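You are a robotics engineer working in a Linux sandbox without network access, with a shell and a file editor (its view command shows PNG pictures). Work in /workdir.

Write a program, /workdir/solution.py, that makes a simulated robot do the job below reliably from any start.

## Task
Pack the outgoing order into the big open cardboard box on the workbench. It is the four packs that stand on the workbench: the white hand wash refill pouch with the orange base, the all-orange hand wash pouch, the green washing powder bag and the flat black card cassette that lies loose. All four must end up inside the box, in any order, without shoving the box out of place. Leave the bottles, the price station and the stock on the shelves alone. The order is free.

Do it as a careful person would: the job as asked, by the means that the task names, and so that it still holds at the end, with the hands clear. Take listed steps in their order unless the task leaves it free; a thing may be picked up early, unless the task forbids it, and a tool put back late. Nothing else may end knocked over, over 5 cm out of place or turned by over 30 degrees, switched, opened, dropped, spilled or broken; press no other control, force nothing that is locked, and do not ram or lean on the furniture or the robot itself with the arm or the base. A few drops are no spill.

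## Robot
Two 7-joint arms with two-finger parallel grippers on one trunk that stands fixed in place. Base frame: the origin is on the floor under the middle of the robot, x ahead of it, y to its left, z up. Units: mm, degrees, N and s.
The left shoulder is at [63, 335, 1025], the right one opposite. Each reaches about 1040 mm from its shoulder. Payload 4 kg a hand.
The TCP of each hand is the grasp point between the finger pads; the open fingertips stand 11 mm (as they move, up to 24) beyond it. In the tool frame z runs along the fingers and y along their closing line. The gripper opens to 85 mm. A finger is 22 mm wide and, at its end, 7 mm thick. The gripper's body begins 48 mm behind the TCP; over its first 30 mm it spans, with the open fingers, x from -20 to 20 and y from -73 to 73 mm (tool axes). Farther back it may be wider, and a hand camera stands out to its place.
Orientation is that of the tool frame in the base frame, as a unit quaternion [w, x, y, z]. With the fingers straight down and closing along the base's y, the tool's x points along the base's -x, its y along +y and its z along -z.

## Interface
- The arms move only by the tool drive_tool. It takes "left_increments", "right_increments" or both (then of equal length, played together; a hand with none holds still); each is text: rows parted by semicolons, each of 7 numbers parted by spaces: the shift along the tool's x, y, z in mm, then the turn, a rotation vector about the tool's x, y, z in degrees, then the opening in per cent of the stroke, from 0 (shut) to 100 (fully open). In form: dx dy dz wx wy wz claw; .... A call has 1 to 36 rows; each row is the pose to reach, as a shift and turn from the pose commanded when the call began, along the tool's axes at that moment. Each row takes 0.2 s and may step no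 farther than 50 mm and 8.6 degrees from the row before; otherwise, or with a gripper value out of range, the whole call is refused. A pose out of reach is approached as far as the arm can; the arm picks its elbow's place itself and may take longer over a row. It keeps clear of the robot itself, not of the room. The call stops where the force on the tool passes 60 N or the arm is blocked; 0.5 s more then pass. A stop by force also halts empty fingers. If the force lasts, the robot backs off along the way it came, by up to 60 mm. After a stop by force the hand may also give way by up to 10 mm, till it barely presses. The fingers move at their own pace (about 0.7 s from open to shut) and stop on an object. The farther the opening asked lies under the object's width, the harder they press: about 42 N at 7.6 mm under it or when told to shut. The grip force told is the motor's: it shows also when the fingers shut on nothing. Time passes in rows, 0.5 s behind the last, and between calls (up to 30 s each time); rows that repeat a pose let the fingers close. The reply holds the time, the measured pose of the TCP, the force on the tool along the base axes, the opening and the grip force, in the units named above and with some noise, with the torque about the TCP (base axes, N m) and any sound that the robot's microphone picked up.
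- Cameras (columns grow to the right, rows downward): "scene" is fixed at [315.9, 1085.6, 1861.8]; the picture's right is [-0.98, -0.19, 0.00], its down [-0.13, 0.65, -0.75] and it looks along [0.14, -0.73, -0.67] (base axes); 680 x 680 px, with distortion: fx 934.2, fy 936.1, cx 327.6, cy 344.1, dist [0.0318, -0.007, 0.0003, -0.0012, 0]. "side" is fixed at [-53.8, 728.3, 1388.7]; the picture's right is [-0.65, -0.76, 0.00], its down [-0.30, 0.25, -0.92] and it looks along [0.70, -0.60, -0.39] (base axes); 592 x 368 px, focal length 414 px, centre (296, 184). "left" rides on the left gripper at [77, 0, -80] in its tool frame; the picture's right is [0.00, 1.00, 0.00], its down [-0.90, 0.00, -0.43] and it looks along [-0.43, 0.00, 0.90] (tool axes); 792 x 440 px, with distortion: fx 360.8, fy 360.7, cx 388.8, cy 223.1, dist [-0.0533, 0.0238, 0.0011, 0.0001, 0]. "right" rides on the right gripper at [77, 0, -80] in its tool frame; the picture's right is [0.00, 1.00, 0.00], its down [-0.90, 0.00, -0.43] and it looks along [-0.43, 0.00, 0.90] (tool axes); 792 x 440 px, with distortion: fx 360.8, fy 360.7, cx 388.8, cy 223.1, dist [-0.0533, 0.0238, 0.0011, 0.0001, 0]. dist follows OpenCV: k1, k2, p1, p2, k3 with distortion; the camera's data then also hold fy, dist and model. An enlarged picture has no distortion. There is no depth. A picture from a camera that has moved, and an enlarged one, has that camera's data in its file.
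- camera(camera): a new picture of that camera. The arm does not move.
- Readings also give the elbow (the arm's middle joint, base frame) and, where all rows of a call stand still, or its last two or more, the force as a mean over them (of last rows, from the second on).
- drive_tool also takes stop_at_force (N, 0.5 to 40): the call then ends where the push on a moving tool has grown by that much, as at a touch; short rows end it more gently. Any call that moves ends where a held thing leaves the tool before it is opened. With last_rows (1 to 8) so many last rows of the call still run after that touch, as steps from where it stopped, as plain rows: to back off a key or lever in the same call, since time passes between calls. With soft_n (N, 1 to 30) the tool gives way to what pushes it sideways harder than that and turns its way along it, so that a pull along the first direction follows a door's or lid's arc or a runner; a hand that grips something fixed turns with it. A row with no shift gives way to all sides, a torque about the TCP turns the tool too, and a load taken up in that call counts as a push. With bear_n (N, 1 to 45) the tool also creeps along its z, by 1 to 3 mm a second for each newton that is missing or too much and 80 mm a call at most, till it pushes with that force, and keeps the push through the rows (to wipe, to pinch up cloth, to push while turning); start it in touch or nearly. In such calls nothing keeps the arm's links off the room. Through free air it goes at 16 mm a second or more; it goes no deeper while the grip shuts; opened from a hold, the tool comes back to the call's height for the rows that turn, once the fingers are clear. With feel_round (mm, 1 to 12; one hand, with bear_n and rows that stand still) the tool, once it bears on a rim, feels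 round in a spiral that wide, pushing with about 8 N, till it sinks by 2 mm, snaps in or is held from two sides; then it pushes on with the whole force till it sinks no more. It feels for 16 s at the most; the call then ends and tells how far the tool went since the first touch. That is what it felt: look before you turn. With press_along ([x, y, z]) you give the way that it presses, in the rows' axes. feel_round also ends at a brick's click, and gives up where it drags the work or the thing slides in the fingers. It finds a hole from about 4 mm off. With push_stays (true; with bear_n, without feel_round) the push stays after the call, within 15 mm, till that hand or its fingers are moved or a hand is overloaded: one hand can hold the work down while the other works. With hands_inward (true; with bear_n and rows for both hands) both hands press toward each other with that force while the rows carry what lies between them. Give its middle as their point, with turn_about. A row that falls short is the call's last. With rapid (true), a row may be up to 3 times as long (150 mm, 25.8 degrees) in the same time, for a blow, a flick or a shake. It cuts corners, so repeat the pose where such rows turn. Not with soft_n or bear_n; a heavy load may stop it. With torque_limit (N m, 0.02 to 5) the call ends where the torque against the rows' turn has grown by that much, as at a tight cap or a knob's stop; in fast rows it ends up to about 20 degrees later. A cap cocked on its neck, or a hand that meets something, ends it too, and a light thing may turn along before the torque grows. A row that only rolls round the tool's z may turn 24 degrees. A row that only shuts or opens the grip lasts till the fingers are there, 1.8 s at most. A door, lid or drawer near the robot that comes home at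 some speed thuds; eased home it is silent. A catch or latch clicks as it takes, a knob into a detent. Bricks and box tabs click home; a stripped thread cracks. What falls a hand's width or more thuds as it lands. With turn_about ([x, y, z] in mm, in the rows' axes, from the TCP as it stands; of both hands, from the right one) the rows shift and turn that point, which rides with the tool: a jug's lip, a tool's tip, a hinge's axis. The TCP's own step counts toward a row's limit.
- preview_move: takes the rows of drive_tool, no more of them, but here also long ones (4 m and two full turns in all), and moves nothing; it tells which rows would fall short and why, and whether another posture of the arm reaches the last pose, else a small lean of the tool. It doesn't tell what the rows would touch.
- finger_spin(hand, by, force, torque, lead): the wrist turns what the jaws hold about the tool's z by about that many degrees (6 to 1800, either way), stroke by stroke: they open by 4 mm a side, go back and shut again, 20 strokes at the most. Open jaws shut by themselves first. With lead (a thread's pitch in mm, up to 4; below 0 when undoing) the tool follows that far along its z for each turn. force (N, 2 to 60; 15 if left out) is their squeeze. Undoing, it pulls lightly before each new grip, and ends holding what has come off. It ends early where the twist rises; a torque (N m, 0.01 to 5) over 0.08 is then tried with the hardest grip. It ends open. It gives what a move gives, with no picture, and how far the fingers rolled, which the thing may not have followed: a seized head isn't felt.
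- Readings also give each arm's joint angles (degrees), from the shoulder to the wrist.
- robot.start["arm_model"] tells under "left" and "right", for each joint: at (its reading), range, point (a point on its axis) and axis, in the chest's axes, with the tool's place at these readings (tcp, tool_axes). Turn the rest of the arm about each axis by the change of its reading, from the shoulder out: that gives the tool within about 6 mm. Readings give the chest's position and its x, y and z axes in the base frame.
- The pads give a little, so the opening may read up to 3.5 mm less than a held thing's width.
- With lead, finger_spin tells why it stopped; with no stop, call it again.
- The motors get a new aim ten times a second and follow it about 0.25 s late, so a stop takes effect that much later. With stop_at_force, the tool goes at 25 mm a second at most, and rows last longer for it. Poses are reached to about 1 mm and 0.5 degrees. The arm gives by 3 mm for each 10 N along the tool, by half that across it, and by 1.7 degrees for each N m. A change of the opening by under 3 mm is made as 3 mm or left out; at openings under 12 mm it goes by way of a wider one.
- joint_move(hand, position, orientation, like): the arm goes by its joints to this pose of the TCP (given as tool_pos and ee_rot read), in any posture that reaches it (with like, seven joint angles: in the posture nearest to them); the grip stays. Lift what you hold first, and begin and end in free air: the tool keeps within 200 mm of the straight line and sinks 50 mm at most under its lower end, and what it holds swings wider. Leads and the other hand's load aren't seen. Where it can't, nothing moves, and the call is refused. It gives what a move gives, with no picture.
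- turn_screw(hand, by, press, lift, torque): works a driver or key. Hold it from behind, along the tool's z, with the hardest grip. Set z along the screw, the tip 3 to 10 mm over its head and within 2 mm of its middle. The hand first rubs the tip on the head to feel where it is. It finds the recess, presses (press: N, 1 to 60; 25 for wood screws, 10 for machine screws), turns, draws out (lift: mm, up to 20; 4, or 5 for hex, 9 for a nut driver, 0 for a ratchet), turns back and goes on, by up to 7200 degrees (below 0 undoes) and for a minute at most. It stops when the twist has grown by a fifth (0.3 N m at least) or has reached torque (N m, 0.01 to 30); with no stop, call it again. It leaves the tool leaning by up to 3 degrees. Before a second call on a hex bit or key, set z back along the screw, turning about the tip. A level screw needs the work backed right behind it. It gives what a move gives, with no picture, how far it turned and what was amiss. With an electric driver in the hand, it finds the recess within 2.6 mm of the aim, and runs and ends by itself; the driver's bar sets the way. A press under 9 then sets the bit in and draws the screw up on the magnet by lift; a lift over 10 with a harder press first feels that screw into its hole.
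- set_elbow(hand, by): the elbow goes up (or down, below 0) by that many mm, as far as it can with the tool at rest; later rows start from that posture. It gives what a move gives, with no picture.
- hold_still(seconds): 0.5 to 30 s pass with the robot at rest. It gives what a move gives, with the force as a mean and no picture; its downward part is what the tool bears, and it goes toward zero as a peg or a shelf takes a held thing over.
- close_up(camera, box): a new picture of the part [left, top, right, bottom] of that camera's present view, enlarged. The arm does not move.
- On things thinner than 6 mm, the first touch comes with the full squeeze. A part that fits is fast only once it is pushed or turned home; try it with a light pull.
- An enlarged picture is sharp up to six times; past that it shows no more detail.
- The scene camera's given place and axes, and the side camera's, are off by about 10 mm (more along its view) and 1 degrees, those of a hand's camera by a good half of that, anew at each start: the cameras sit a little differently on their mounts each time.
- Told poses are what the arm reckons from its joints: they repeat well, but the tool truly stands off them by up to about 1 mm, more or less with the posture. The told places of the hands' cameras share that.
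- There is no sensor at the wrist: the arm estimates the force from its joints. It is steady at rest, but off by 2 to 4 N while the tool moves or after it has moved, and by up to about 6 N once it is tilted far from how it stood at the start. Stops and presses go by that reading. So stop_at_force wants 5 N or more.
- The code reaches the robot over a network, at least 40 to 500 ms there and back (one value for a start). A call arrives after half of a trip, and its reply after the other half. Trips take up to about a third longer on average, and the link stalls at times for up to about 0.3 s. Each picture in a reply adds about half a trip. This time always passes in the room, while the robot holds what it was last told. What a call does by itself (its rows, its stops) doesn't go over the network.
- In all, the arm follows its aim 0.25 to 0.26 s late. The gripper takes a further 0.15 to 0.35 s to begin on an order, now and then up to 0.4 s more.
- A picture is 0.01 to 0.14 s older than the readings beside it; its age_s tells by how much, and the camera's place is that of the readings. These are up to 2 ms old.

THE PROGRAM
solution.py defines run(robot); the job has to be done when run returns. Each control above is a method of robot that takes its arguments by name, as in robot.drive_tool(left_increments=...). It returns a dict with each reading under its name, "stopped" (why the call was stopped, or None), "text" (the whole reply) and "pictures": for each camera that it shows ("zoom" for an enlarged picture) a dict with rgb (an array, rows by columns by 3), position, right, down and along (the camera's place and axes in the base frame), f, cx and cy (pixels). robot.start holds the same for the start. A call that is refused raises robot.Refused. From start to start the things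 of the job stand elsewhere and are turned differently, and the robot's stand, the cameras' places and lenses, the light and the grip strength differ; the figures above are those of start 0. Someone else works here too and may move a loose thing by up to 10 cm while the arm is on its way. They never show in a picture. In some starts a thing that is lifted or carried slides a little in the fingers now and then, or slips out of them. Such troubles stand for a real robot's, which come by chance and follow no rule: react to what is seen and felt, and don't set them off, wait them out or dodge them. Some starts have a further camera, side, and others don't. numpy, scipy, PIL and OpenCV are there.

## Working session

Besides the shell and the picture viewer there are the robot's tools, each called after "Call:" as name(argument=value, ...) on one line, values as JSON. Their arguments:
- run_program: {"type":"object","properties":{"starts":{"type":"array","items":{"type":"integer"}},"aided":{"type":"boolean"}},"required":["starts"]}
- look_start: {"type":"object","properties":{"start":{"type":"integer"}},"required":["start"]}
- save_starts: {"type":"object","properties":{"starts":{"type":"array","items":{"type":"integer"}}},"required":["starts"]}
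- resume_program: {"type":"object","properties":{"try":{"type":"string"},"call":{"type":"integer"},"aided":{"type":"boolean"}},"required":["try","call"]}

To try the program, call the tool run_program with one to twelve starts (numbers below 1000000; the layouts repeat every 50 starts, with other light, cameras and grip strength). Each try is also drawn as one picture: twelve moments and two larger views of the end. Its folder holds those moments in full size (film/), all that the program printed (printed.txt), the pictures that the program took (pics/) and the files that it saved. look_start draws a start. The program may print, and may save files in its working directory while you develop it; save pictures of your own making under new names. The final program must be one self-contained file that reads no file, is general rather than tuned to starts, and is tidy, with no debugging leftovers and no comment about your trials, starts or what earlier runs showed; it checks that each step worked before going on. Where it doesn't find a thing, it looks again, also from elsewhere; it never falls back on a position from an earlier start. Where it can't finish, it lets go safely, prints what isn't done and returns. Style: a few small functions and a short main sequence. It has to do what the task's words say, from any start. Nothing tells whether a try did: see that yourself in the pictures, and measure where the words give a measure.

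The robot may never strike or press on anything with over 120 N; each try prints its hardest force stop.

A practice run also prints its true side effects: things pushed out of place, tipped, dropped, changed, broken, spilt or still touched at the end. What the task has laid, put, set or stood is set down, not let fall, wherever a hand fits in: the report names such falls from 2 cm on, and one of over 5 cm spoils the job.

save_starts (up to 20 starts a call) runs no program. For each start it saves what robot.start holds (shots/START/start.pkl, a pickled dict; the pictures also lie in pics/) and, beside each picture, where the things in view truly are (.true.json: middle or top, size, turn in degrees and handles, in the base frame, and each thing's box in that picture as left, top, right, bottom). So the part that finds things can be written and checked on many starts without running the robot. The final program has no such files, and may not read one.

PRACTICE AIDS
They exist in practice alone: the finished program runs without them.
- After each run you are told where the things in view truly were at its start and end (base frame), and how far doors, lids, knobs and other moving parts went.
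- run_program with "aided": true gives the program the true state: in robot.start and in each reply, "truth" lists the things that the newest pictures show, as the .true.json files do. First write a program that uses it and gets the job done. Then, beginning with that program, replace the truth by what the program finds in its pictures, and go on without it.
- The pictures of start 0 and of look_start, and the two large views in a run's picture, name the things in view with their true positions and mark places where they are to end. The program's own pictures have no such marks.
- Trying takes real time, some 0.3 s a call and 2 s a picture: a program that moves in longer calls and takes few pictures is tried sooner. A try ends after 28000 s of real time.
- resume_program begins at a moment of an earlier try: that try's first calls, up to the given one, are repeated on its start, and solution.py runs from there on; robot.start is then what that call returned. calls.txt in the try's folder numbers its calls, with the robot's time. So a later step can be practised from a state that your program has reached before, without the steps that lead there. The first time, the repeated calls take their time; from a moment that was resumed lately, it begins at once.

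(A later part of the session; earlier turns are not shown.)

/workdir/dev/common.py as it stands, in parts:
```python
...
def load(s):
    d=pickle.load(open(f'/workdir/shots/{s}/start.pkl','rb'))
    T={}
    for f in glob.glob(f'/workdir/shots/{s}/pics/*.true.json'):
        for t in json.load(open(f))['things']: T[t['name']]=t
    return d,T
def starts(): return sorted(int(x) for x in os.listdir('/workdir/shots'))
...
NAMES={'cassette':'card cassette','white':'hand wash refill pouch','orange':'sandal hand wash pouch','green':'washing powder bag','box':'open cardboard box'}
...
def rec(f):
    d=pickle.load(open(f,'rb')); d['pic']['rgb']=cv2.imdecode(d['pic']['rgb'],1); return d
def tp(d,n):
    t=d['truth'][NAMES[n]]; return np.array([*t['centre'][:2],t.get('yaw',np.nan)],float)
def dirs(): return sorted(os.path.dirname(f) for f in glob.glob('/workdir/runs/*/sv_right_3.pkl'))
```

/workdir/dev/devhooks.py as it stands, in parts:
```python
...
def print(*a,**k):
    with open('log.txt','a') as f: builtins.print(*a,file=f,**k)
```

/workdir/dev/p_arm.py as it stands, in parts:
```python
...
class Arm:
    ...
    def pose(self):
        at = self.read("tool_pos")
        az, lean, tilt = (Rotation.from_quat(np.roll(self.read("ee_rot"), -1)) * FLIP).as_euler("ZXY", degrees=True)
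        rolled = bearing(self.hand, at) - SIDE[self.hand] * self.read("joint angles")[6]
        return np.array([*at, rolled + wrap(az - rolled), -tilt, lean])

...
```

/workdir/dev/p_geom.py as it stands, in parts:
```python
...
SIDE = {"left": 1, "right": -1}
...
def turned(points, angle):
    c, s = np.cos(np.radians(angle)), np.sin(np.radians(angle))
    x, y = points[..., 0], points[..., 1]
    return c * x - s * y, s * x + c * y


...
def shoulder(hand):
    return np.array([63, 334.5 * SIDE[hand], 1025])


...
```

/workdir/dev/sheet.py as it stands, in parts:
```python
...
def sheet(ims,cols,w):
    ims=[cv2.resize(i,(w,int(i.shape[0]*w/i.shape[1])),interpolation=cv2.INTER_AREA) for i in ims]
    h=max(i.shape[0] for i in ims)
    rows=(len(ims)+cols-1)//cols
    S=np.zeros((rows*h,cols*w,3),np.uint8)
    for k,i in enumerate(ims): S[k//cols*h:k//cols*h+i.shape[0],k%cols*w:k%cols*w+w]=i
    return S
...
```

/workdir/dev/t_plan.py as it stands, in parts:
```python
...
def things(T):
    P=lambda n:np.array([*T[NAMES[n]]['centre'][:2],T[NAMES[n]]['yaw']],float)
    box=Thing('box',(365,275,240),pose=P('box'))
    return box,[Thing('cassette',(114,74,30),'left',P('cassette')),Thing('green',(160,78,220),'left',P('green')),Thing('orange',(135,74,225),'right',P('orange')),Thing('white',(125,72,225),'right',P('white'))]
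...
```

```bash
cd /workdir/dev; cat p_arm.py; cat devhooks.py; cat e4.py; cat t_plan.py; cat sheet.py mont.py
```

```text
def minimise(cost, guess, spread, count=160, rounds=12):
    mean, spread = np.array(guess, float), np.array(spread, float)
    best, least = mean, np.inf
    for _ in range(rounds):
        trials = np.vstack([best, mean + spread * RANDOM.standard_normal((count, len(mean)))])
        costs = cost(trials)
        elite = trials[np.argsort(costs)[:count // 8]]
        best, least = elite[0], costs.min()
        mean, spread = elite.mean(0), .35 * spread + .7 * elite.std(0)
    return best, least


def between(corners, steps):
    share = np.linspace(0, 1, steps + 1)[1:, None]
    legs = corners[..., :-1, None, :] * (1 - share) + corners[..., 1:, None, :] * share
    return legs.reshape(*corners.shape[:-2], -1, corners.shape[-1])


def route(hand, start, goal, gap, blocks, pack=None):
    def corners(vias):
        ends = np.ones((len(vias), 1, 1))
        return np.concatenate([ends * start, vias.reshape(len(vias), -1, 6), ends * goal], 1)

    def cost(vias):
        ways = corners(vias)
        poses = between(ways, 7)
        step = np.linalg.norm(np.diff(poses, axis=1, prepend=ways[:, :1]) * [1, 1, 1, 3, 3, 3], axis=2)
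        flat = poses.reshape(-1, 6)
        centres, radii, spare = hand_body(hand, flat, gap)
        total = short(spare, 25, 0) + short(clearance(centres, radii, blocks), 35, 5)
        low = np.clip((RIM + 25 - (centres[..., 2] - radii).min(1)) / 50, 0, 1)
        return (total + .2 * low).reshape(len(vias), -1).mean(1) + step.sum(1) / 1500 + (low.reshape(len(vias), -1) * step).sum(1) / 300

    guess = between(np.array([start, goal]), 3)[:2]
    guess[:, 2] = np.maximum(guess[:, 2], RIM + 70)
    vias, least = minimise(cost, guess.ravel(), [70, 70, 50, 20, 10, 10] * 2)
    return corners(vias[None])[0], least


class Arm:
    def __init__(self, robot, hand):
        self.robot, self.hand, self.reply, self.gap = robot, hand, robot.start, 85

    def read(self, name):
        return np.array(self.reply[f"{self.hand}_{name}"], float)

    @property
    def pose(self):
        at = self.read("tool_pos")
        az, lean, tilt = (Rotation.from_quat(np.roll(self.read("ee_rot"), -1)) * FLIP).as_euler("ZXY", degrees=True)
        rolled = bearing(self.hand, at) - SIDE[self.hand] * self.read("joint angles")[6]
        return np.array([*at, rolled + wrap(az - rolled), -tilt, lean])

    def drive(self, poses, **options):
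        for first in range(0, len(poses), 36):
            part, here = poses[first:first + 36], self.pose
            back = attitude(here).inv()
            rows = np.c_[back.apply(part[:, :3] - here[:3]), (back * attitude(part)).as_rotvec(degrees=True)]
            text = "; ".join(" ".join(f"{v:.2f}" for v in (*row, self.gap / .85)) for row in rows)
            self.reply = self.robot.drive_tool(**{f"{self.hand}_increments": text}, **options)
            if self.reply["stopped"]:
                return False
        return True

    def move(self, *corners, step=36.0, **options):
        way = np.vstack([self.pose, *corners])
        rows = np.maximum(np.linalg.norm(np.diff(way[:, :3], axis=0), axis=1) / step, np.abs(np.diff(way[:, 3:], axis=0)).sum(1) / 7.5)
        marks = np.r_[0, np.cumsum(rows + 1e-6)]
        at = np.linspace(0, marks[-1], int(marks[-1]) + 2)
        at = np.convolve(np.r_[0, 0, at, at[-1], at[-1]], np.ones(3) / 3, "valid")[1:]
        return self.drive(np.stack([np.interp(at, marks, way[:, k]) for k in range(6)], 1), **options)

    def grip(self, gap):
        self.gap = gap
        return self.drive(self.pose[None])


RANDOM = np.random.default_rng(0)
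import pickle, time
np.set_printoptions(precision=1, suppress=True, linewidth=170)
NAMES={'cassette':'card cassette','white':'hand wash refill pouch','orange':'sandal hand wash pouch','green':'washing powder bag','box':'open cardboard box'}
TRUTH={}
def note(r):
    for t in r.get('truth') or []: TRUTH[t['name']]=t
def true_pose(n):
    t=TRUTH[NAMES[n]]
    return np.array([*t['centre'][:2],t.get('yaw',np.nan)],float)
def show(a,tag,goal=None):
    print(f"{tag:9s} t={a.reply['time_s']:.1f} {a.hand} p={a.pose} err={'' if goal is None else a.pose-goal} spare={arm_shape(a.hand,a.pose[None])[2][0]:.0f} F={a.read('force')} w={a.read('width')} gf={a.read('gripper_force')} q={a.read('joint angles')} stop={a.reply['stopped']}")
def snap(a,tag,cam=None):
    r=a.robot.camera(camera=cam or a.hand); note(r)
    p=dict(r['pictures'][cam or a.hand]); p['rgb']=cv2.imencode('.png',p['rgb'])[1]
    pickle.dump({'pic':p,'pose':a.pose,'hand':a.hand,'gap':a.gap,'truth':dict(TRUTH),'r':{k:v for k,v in r.items() if k not in('pictures','text')}},open(tag+'.pkl','wb'))
    return r
def grid(*a): return np.stack(np.meshgrid(*a,indexing='ij'),-1).reshape(-1,len(a)).astype(float)
def holding(pack,xy,az,tilt,lean,base):
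    p=np.stack(np.broadcast_arrays(xy[...,0],xy[...,1],base+pack.size[2]-depth(pack,tilt),az,tilt,lean),-1)
    p[:,:2]-=sway(p)*pack.soft
    return p
import builtins
def print(*a,**k):
    with open('log.txt','a') as f: builtins.print(*a,file=f,**k)
def run(robot):
    note(robot.start)
    rng=np.random.default_rng(int(abs(robot.start['left_tool_pos'][0]*10)))
    arms={h:Arm(robot,h) for h in SIDE}
    for h,a in arms.items():
        s=SIDE[h]
        p=dict(robot.start['pictures'][h]); p['rgb']=cv2.imencode('.png',p['rgb'])[1]
        pickle.dump({'pic':p,'pose':a.pose,'hand':h,'gap':85,'truth':dict(TRUTH)},open(f'sv_{h}_0.pkl','wb'))
        sg=np.sign(a.pose[3])
        for k,g in enumerate(([500,s*300,1270,sg*80,20,-sg*28],[560,s*170,1340,-s*20,45,0],[540,s*450,1340,s*10,38,0])):
            g=np.array(g,float); a.move(g); show(a,'sv',g); snap(a,f'sv_{h}_{k+1}')
    box=Thing('box',(365,275,240),pose=true_pose('box'))
    packs=[Thing('cassette',(114,74,30),'left'),Thing('green',(160,78,220),'left'),Thing('orange',(135,74,225),'right'),Thing('white',(125,72,225),'right')]
    for p in packs: p.pose=true_pose(p.name)
    for pack in packs:
        a=arms[pack.hand]
        blocks=[b for o in packs+[box] for b in solids(o)]
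        g=grid([0,180],[0,10,20,30,38,45],np.arange(-35,36,5) if pack.soft else [0])
        b=bearing(pack.hand,pack.pose); az=b+wrap(pack.pose[2]+g[:,0]-b)
        G=holding(pack,pack.pose[:2]+rng.normal(0,8,2),az+rng.normal(0,4),g[:,1],g[:,2],BENCH)+UP*(85 if pack.soft else 70)
        c,r,sp=hand_body(pack.hand,G,85)
        cost=short(sp,20,0)+short(clearance(c,r,blocks),20,8)+(g[:,2]/25)**2+((g[:,1]-rng.uniform(5,45))/20)**2
        goal=G[cost.argmin()]
        if cost.min()>8: print('skip',pack.name); continue
        t=time.process_time(); way,c=route(pack.hand,a.pose,goal,85,blocks); print('route',c,time.process_time()-t)
        a.move(way[1:]); show(a,pack.name,goal); snap(a,'near_'+pack.name)
        pack.pose=true_pose(pack.name); box.pose=true_pose('box')
        if pack.name in('green',):
            way,c=route(pack.hand,a.pose,np.array([420,SIDE[pack.hand]*420,1250,0,30,0.]),85,blocks); a.move(way[1:])
from common import *
from p_geom import *
import time
np.set_printoptions(precision=1, suppress=True, linewidth=170)
NAMES={'cassette':'card cassette','white':'hand wash refill pouch','orange':'sandal hand wash pouch','green':'washing powder bag','box':'open cardboard box'}
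def things(T):
    P=lambda n:np.array([*T[NAMES[n]]['centre'][:2],T[NAMES[n]]['yaw']],float)
    box=Thing('box',(365,275,240),pose=P('box'))
    return box,[Thing('cassette',(114,74,30),'left',P('cassette')),Thing('green',(160,78,220),'left',P('green')),Thing('orange',(135,74,225),'right',P('orange')),Thing('white',(125,72,225),'right',P('white'))]
def grid(*a): return np.stack(np.meshgrid(*a,indexing='ij'),-1).reshape(-1,len(a)).astype(float)
def holding(pack,xy,az,tilt,lean,base):
    p=np.stack(np.broadcast_arrays(xy[...,0],xy[...,1],base+pack.size[2]-depth(pack,tilt),az,tilt,lean),-1)
    p[:,:2]-=sway(p)*pack.soft
    return p
if __name__=='__main__':
  rng=np.random.default_rng(0)
  for s in starts():
    d,T=load(s); box,packs=things(T); line=f'{s:2d} box {box.pose} '
    for pack in packs:
        others=[b for o in packs+[box] if o is not pack for b in solids(o)]
        g=grid([0,180],[0,10,20,30,38],np.arange(-40,41,5) if pack.soft else [0])
        b=bearing(pack.hand,pack.pose); az=b+wrap(pack.pose[2]+g[:,0]-b)
        G=holding(pack,pack.pose[:2],az,g[:,1],g[:,2],BENCH)
        c,r,sp=hand_body(pack.hand,G,85); ok=(sp>5)&(clearance(c,r,others)>10)&(arm_shape(pack.hand,G+75*UP)[2]>5)
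        gl={int(t):(int(abs(g[ok&(g[:,1]==t),2]).min()) if (ok&(g[:,1]==t)).any() else None) for t in (0,10,20,30,38)}
        N=60000
        uv=rng.uniform(-1,1,(N,2))*[140,95]; xy=box.pose[:2]+np.stack(turned(uv,box.pose[2]),-1)
        az=bearing(pack.hand,xy)+rng.uniform(-110,110,N); tilt=rng.choice([0,10,20,30,38],N); lean=rng.uniform(-30,30,N)*pack.soft
        P=holding(pack,xy,az,tilt,lean,FLOOR)
        ok=(clearance(*pack_body(pack,P),solids(box))>18); P=P[ok]; xy=xy[ok]
        c,r,sp=hand_body(pack.hand,P,45 if pack.soft else 85); ok=(sp>5)&(clearance(c,r,solids(box))>12); P=P[ok]; xy=xy[ok]
        if pack.soft:
            ok=np.zeros(len(P),bool)
            for l in (-42,-30,-15,0,15,30,42):
                ok|=arm_shape(pack.hand,holding(pack,xy,P[:,3],P[:,4],l,RIM+30))[2]>5
            P=P[ok]
        line+=f'| {pack.name[:3]} '+' '.join(f"{'-' if gl[t] is None else gl[t]}/{(P[:,4]==t).sum()}" for t in gl)
    print(line)
from common import *
import sys
def sheet(ims,cols,w):
    ims=[cv2.resize(i,(w,int(i.shape[0]*w/i.shape[1])),interpolation=cv2.INTER_AREA) for i in ims]
    h=max(i.shape[0] for i in ims)
    rows=(len(ims)+cols-1)//cols
    S=np.zeros((rows*h,cols*w,3),np.uint8)
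    for k,i in enumerate(ims): S[k//cols*h:k//cols*h+i.shape[0],k%cols*w:k%cols*w+w]=i
    return S
if __name__=='__main__':
    for nm,rng in (('a',range(1,13)),('b',range(13,25)),('c',range(25,37))):
        ims=[]
        for s in rng:
            d,T=load(s); im=d['pictures']['scene']['rgb'][...,::-1].copy(); cv2.putText(im,str(s),(5,30),0,1,(0,255,255),2); ims.append(im)
        cv2.imwrite(f'out/scene_{nm}.png',sheet(ims,4,480))
    ims=[]
    for s in range(1,9):
        d,T=load(s)
        for c in ('right','left'):
            im=d['pictures'][c]['rgb'][...,::-1].copy(); cv2.putText(im,str(s),(5,30),0,1,(0,255,255),2); ims.append(im)
    cv2.imwrite('out/hand_a.png',sheet(ims,4,500))
import sys,cv2
from sheet import sheet
out,cols,w=sys.argv[1],int(sys.argv[2]),int(sys.argv[3])
ims=[]
for f in sys.argv[4:]:
    im=cv2.imread(f); cv2.putText(im,'/'.join(f.split('/')[-3:]).replace('/pics','').replace('/film',''),(5,22),0,0.7,(0,255,255),2); ims.append(im)
cv2.imwrite(out,sheet(ims,cols,w))
```

```bash
cd /workdir/dev; cat > v1.py <<'EOF'
from common import *
from sheet import sheet
import sys
D=dirs()
d=D[int(sys.argv[1])]
ims=[]
for k in range(4):
    for h in ('left','right'):
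        r=rec(f'{d}/sv_{h}_{k}.pkl'); ims.append(r['pic']['rgb'][...,::-1].copy())
cv2.imwrite('out/v1.png',sheet(ims,2,792))
print(d, {n:tp(r,n) for n in NAMES})
EOF
python v1.py 3
```

```text
/workdir/runs/007_start10 {'cassette': array([548., 404.,  56.]), 'white': array([ 820., -414.,  104.]), 'orange': array([ 519., -548.,   54.]), 'green': array([849., 420., -89.]), 'box': array([637., -49.,  47.])}
```

View /workdir/dev/out/v1.png

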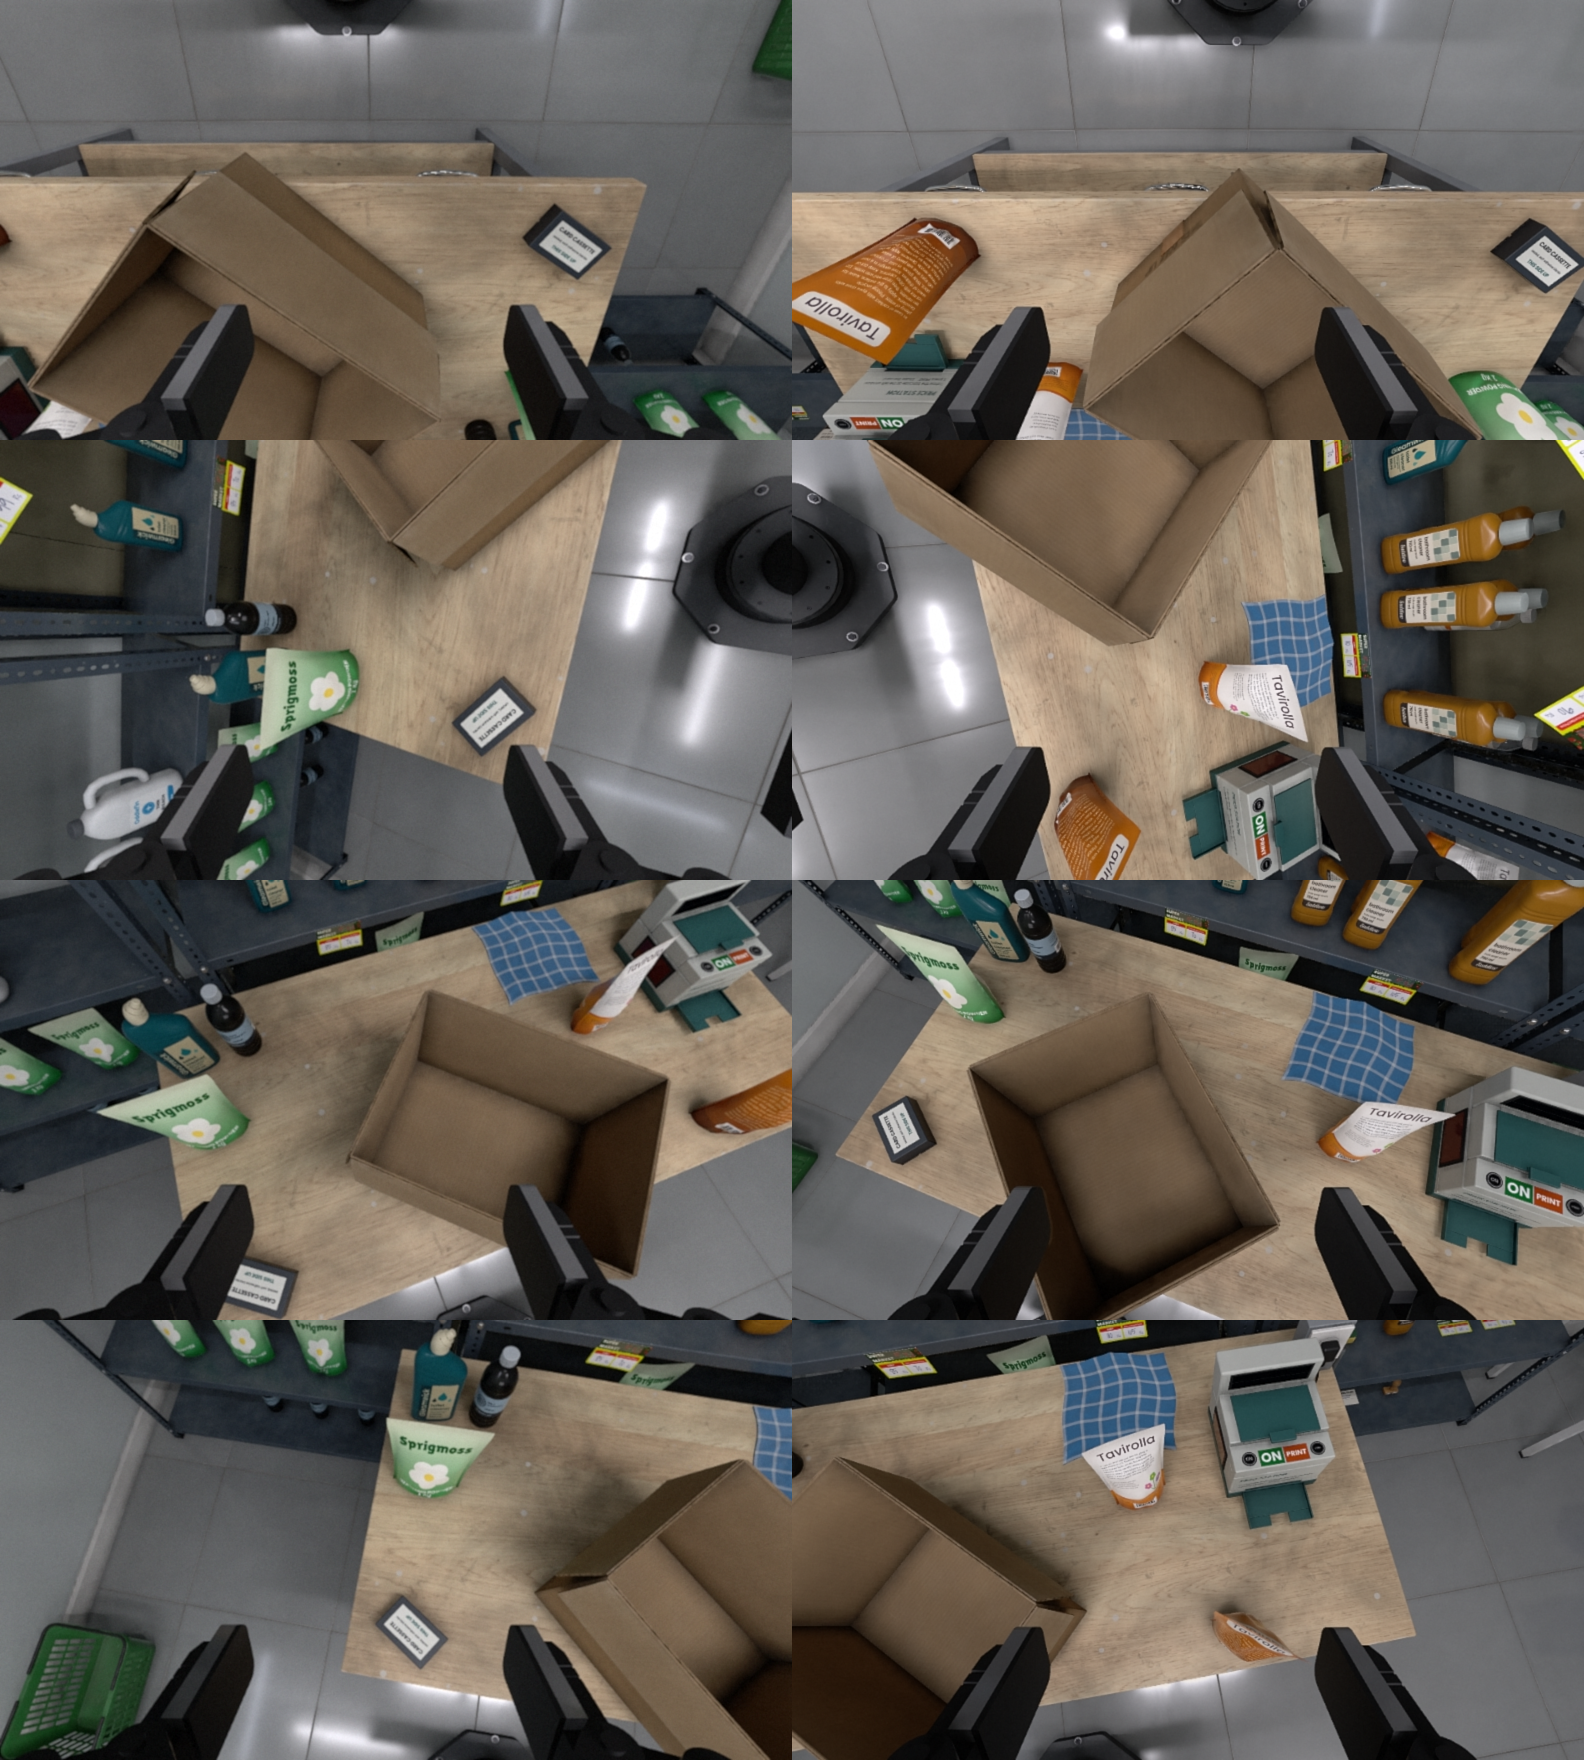

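```bash
cd /workdir/dev; cat > t_cal.py <<'EOF'
from common import *
from scipy.optimize import least_squares
import time, itertools
np.set_printoptions(precision=2, suppress=True, linewidth=170)
sift=cv2.SIFT_create(2500,contrastThreshold=.02)
def feats(p):
    K=np.array([[p['f'],0,p['cx']],[0,p['fy'],p['cy']],[0,0,1]])
    k,d=sift.detectAndCompute(cv2.cvtColor(p['rgb'],cv2.COLOR_RGB2GRAY),None)
    u=cv2.undistortPoints(np.array([x.pt for x in k])[:,None],K,np.array(p['dist']))[:,0]
    r=np.c_[u,np.ones(len(u))]; return r/np.linalg.norm(r,axis=1)[:,None],d
def calib(recs,plane=True,cross=True,verbose=False):
    F=[feats(r['pic']) for r in recs]
    A=np.array([[r['pic'][k] for k in('right','down','along')] for r in recs]); C=np.array([r['pic']['position'] for r in recs])
    H=np.array([r['hand']=='right' for r in recs]).astype(int)
    I,J,RA,RB=[],[],[],[]
    bf=cv2.BFMatcher()
    for i,j in itertools.combinations(range(len(recs)),2):
        if not cross and H[i]!=H[j]: continue
        for a,b in bf.knnMatch(F[i][1],F[j][1],k=2):
            if a.distance<.75*b.distance: I.append(i);J.append(j);RA.append(F[i][0][a.queryIdx]);RB.append(F[j][0][a.trainIdx])
    I,J,RA,RB=map(np.array,(I,J,RA,RB))
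    def tri(x):
        x=x.reshape(2,6); R=Rot.from_rotvec(x[:,3:],degrees=True).as_matrix()
        AA=R[H].transpose(0,2,1)@A; CC=C+np.einsum('ni,nij->nj',x[H,:3],A)
        a=np.einsum('ni,nij->nj',RA,AA[I]); b=np.einsum('ni,nij->nj',RB,AA[J]); d=CC[J]-CC[I]
        n=np.cross(a,b); s=np.linalg.norm(n,axis=1); n=n/s[:,None]
        ta=np.sum(np.cross(d,b)*n,1)/s; tb=np.sum(np.cross(d,a)*n,1)/s
        P=CC[I]+a*ta[:,None]
        e=np.sum(d*n,1)/np.hypot(ta,tb)*360
        return e,P,ta,tb,s
    e,P,ta,tb,s=tri(np.zeros(12))
    ok=(abs(e)<10)&(ta>180)&(tb>180)&(s>.1)
    I,J,RA,RB=I[ok],J[ok],RA[ok],RB[ok]
    x=np.zeros(12); pri=np.tile([5,5,5,.5,.5,.5],2)
    for sc in (3,1,.5):
        x=least_squares(lambda x:np.r_[tri(x)[0],x/pri*.5],x,loss='cauchy',f_scale=sc,x_scale=pri).x
    e,P,ta,tb,s=tri(x)
    good=abs(e)<1
    onb=good&(abs(P[:,2]-760)<12)
    if verbose: print(len(e),good.sum(),'rms',np.sqrt((e[good]**2).mean()).round(2),'x',x,'bench',onb.sum(),np.median(P[onb,2]-760).round(1) if onb.any() else None)
    return x.reshape(2,6)
def fix(pic,x):
    A=np.array([pic[k] for k in('right','down','along')]); R=Rot.from_rotvec(x[3:],degrees=True).as_matrix()
    AA=R.T@A; q=dict(pic); q['position']=np.array(pic['position'])+x[:3]@A; q['right'],q['down'],q['along']=AA
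    return q
if __name__=='__main__':
  out={}
  for d in dirs():
    recs=[rec(f'{d}/sv_{h}_{k}.pkl') for h in('left','right') for k in range(4)]
    t=time.process_time(); print(d[-12:],end=' '); out[d]=calib(recs,verbose=True)
    print(d[-12:],end=' ');calib(recs,cross=False,verbose=True)
  pickle.dump(out,open('out/cal.pkl','wb'))
EOF
time python t_cal.py
```

```text
s/006_start0 1218 1044 rms 0.3 x [-3.85 -0.1   4.62 -0.16 -0.05 -0.43 -1.49  1.16 -3.19 -0.41  0.26  0.06] bench 512 0.9
s/006_start0 812 734 rms 0.24 x [-4.79 -0.34  5.38 -0.13  0.   -0.48 -1.34  1.12 -1.73 -0.37  0.24  0.01] bench 391 -1.8
/006_start20 955 762 rms 0.33 x [ 0.36 -1.07 -2.06  0.52  0.68 -0.64 -0.23 -1.22  2.81  0.17 -0.44 -0.15] bench 376 0.4
/006_start20 618 542 rms 0.26 x [ 0.52 -2.05 -1.82  0.41  0.68 -0.56  0.3  -2.32  4.23  0.17 -0.45 -0.06] bench 279 -1.0
s/007_start1 1181 964 rms 0.3 x [ 2.76 -1.71 -3.14  0.02 -0.63 -0.16  4.71  7.05 -4.01  0.11  0.49  0.29] bench 470 -1.4
s/007_start1 808 699 rms 0.24 x [ 1.83  0.13 -5.92  0.15 -0.61 -0.36  4.39  6.73 -4.86  0.05  0.49  0.24] bench 370 0.1
/007_start10 1402 1204 rms 0.27 x [ 3.05 -2.8  -5.78 -0.02  0.29 -0.03  0.31 -2.71  0.51  0.32 -0.36 -0.11] bench 500 2.8
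/007_start10 923 820 rms 0.24 x [ 3.22 -2.62 -6.74 -0.03  0.29 -0.01  0.21 -2.13  2.25  0.4  -0.34 -0.02] bench 343 1.9
/007_start12 1269 1099 rms 0.27 x [-2.31 -3.25 -4.59 -0.32  0.15  0.31  3.67  1.95 -1.21  0.35 -0.43  0.64] bench 550 -0.5
/007_start12 814 743 rms 0.25 x [-2.68 -3.7  -4.05 -0.33  0.17  0.3   3.52  1.83  0.16  0.38 -0.43  0.62] bench 396 -2.9
/007_start13 1202 1012 rms 0.27 x [-4.55 -1.07  8.6   0.22 -0.18 -0.6   0.32 -0.2   6.97  0.17  0.77  0.01] bench 532 2.1
/007_start13 889 790 rms 0.24 x [-4.43 -0.48  5.3   0.19 -0.18 -0.58  0.28 -0.31  7.49  0.17  0.77 -0.01] bench 449 1.6
/007_start14 1311 1054 rms 0.28 x [-6.74 -0.87 -3.15  0.74 -0.24 -0.   -0.6   2.5  -5.99 -0.67  0.04  0.37] bench 493 2.2
/007_start14 880 763 rms 0.26 x [-7.37 -1.47 -2.57  0.74 -0.18  0.07 -0.42  2.67 -5.49 -0.64  0.03  0.38] bench 389 1.5
/007_start15 1160 1030 rms 0.3 x [ 1.28  0.22 -1.69  0.57  0.02  0.1   0.74 -3.85  4.42  0.25  0.3   0.17] bench 565 0.9
/007_start15 821 747 rms 0.25 x [ 0.81  0.79 -2.14  0.6   0.04 -0.01  1.02 -4.67  3.5   0.18  0.28  0.12] bench 437 2.0
s/007_start2 1230 1082 rms 0.28 x [ 1.27  5.85 -2.14 -0.02  0.18 -0.33  2.39 -1.69 11.15  0.55  0.09 -0.31] bench 602 0.7
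s/007_start2 872 785 rms 0.22 x [ 2.    4.71 -3.01 -0.15  0.15 -0.22  2.26 -1.34 11.37  0.58  0.1  -0.27] bench 443 1.3
s/007_start3 1300 1082 rms 0.25 x [ -1.92   1.25 -10.29   0.     0.52  -0.51   6.85   5.12   7.09  -0.25  -0.23  -0.25] bench 709 3.9
s/007_start3 806 706 rms 0.24 x [-1.77 -0.03 -9.61 -0.09  0.52 -0.46  6.9   5.28  7.09 -0.23 -0.24 -0.28] bench 449 3.8
s/007_start4 1426 1221 rms 0.27 x [-4.9   2.49 -1.75 -0.31 -0.03  0.33 -5.79  1.54  4.45 -0.7   0.41 -0.19] bench 764 0.3
s/007_start4 934 830 rms 0.24 x [-4.97  0.29 -1.97 -0.53  0.01  0.45 -5.63  2.35  5.13 -0.61  0.4  -0.17] bench 496 -0.8
s/007_start5 1189 1047 rms 0.3 x [-3.02  2.32 -6.95  0.05  0.02  0.13 -2.18  2.61 -0.48 -0.24  0.02 -0.13] bench 657 -0.1
s/007_start5 826 752 rms 0.25 x [ -2.78   1.15 -10.79  -0.15   0.01   0.05  -2.17   3.32  -1.77  -0.22   0.03  -0.05] bench 487 3.0
s/007_start7 1524 1321 rms 0.23 x [-4.54 -0.19 -4.57  0.23 -0.31  0.02  2.22 -2.22  4.2  -0.17  0.17  0.44] bench 844 3.6
s/007_start7 1018 936 rms 0.2 x [-4.59  0.07 -0.92  0.32 -0.33 -0.08  2.4  -2.21  4.02 -0.17  0.16  0.46] bench 613 3.2
s/007_start8 1722 1531 rms 0.33 x [-2.15  6.81  6.08  0.15  0.45  0.01 -3.69 -5.89  6.96 -0.53 -0.13  0.61] bench 1052 3.2
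s/007_start8 1045 945 rms 0.25 x [-1.89  4.37  7.48  0.02  0.45  0.18 -3.55 -4.99  8.67 -0.41 -0.12  0.71] bench 653 0.1
real	0m30.966s
user	0m45.796s
sys	0m2.242s
```

```bash
cd /workdir/dev; cat > t_wall.py <<'EOF'
from t_plan import *
R=[]
for s in starts():
    d,T=load(s); box,packs=things(T); o=[]
    for h in SIDE:
        u,v=turned(shoulder(h)[:2]-box.pose[:2],-box.pose[2])
        o.append(np.hypot(max(abs(u)-182.5+55,0),max(abs(v)-137.5+55,0))-55)
    R.append((min(o),s,o,box.pose,packs[0].pose))
for r in sorted(R,key=lambda r:-r[2][0])[:14]: print(r[1],np.array(r[2]),r[3],r[4])
EOF
python t_wall.py; cat ../shots/8/pics/*scene.true.json | python -c "
import json,sys
for t in json.load(sys.stdin)['things']: print({k:v for k,v in t.items() if k!='box'})" | cut -c1-220 | head -40
```

```text
38 [754.  748.4] [917.  77.  75.] [520. 496.  -5.]
24 [698.1 741. ] [ 912.   29. -157.] [499. 223. -75.]
15 [694.2 742.8] [888.  71. -87.] [495. 476. -98.]
8 [694.  713.7] [869.  80. -97.] [442. 297. 110.]
31 [687.9 634.7] [829. -27.  79.] [488. 156.  89.]
30 [670.4 656.1] [858. -36.  10.] [ 471.  119. -102.]
22 [657.9 692.9] [863.  28.  29.] [556. 370.  96.]
33 [644.  690.9] [834.  76. -89.] [501. 505. -17.]
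36 [641.5 665.5] [ 841.    5. -159.] [516. 297. -25.]
18 [641.4 691.1] [852.  48. 145.] [586. 405.  87.]
6 [633.7 616.4] [ 785.   60. -114.] [456. 290. -36.]
9 [631.  667.7] [ 841.   26. -163.] [444. 230.  91.]
35 [628.8 698.3] [857.  99.   0.] [757. 335.  99.]
11 [609.1 587.3] [790. -15. -11.] [ 495.  254. -106.]
{'name': 'card cassette', 'centre': [442.0, 297.0, 775.0], 'size': [114.0, 74.0, 30.0], 'yaw': 110.0, 'tilt': 0, 'foot_top_z': [760.0, 790.0]}
{'name': 'open cardboard box', 'centre': [869.0, 80.0, 880.0], 'size': [408.0, 317.0, 240.0], 'yaw': -97.0, 'tilt': 0, 'foot_top_z': [760.0, 1000.0]}
{'name': 'sandal hand wash pouch', 'centre': [482.0, -403.0, 872.0], 'size': [135.0, 74.0, 225.0], 'yaw': 117.0, 'tilt': 0, 'foot_top_z': [760.0, 985.0]}
{'name': 'washing powder bag', 'centre': [646.0, 460.0, 870.0], 'size': [160.0, 78.0, 220.0], 'yaw': -68.0, 'tilt': 0, 'foot_top_z': [760.0, 980.0]}
{'name': 'hand wash refill pouch', 'centre': [577.0, -217.0, 872.0], 'size': [125.0, 72.0, 225.0], 'yaw': 58.0, 'tilt': 0, 'foot_top_z': [760.0, 985.0]}
```

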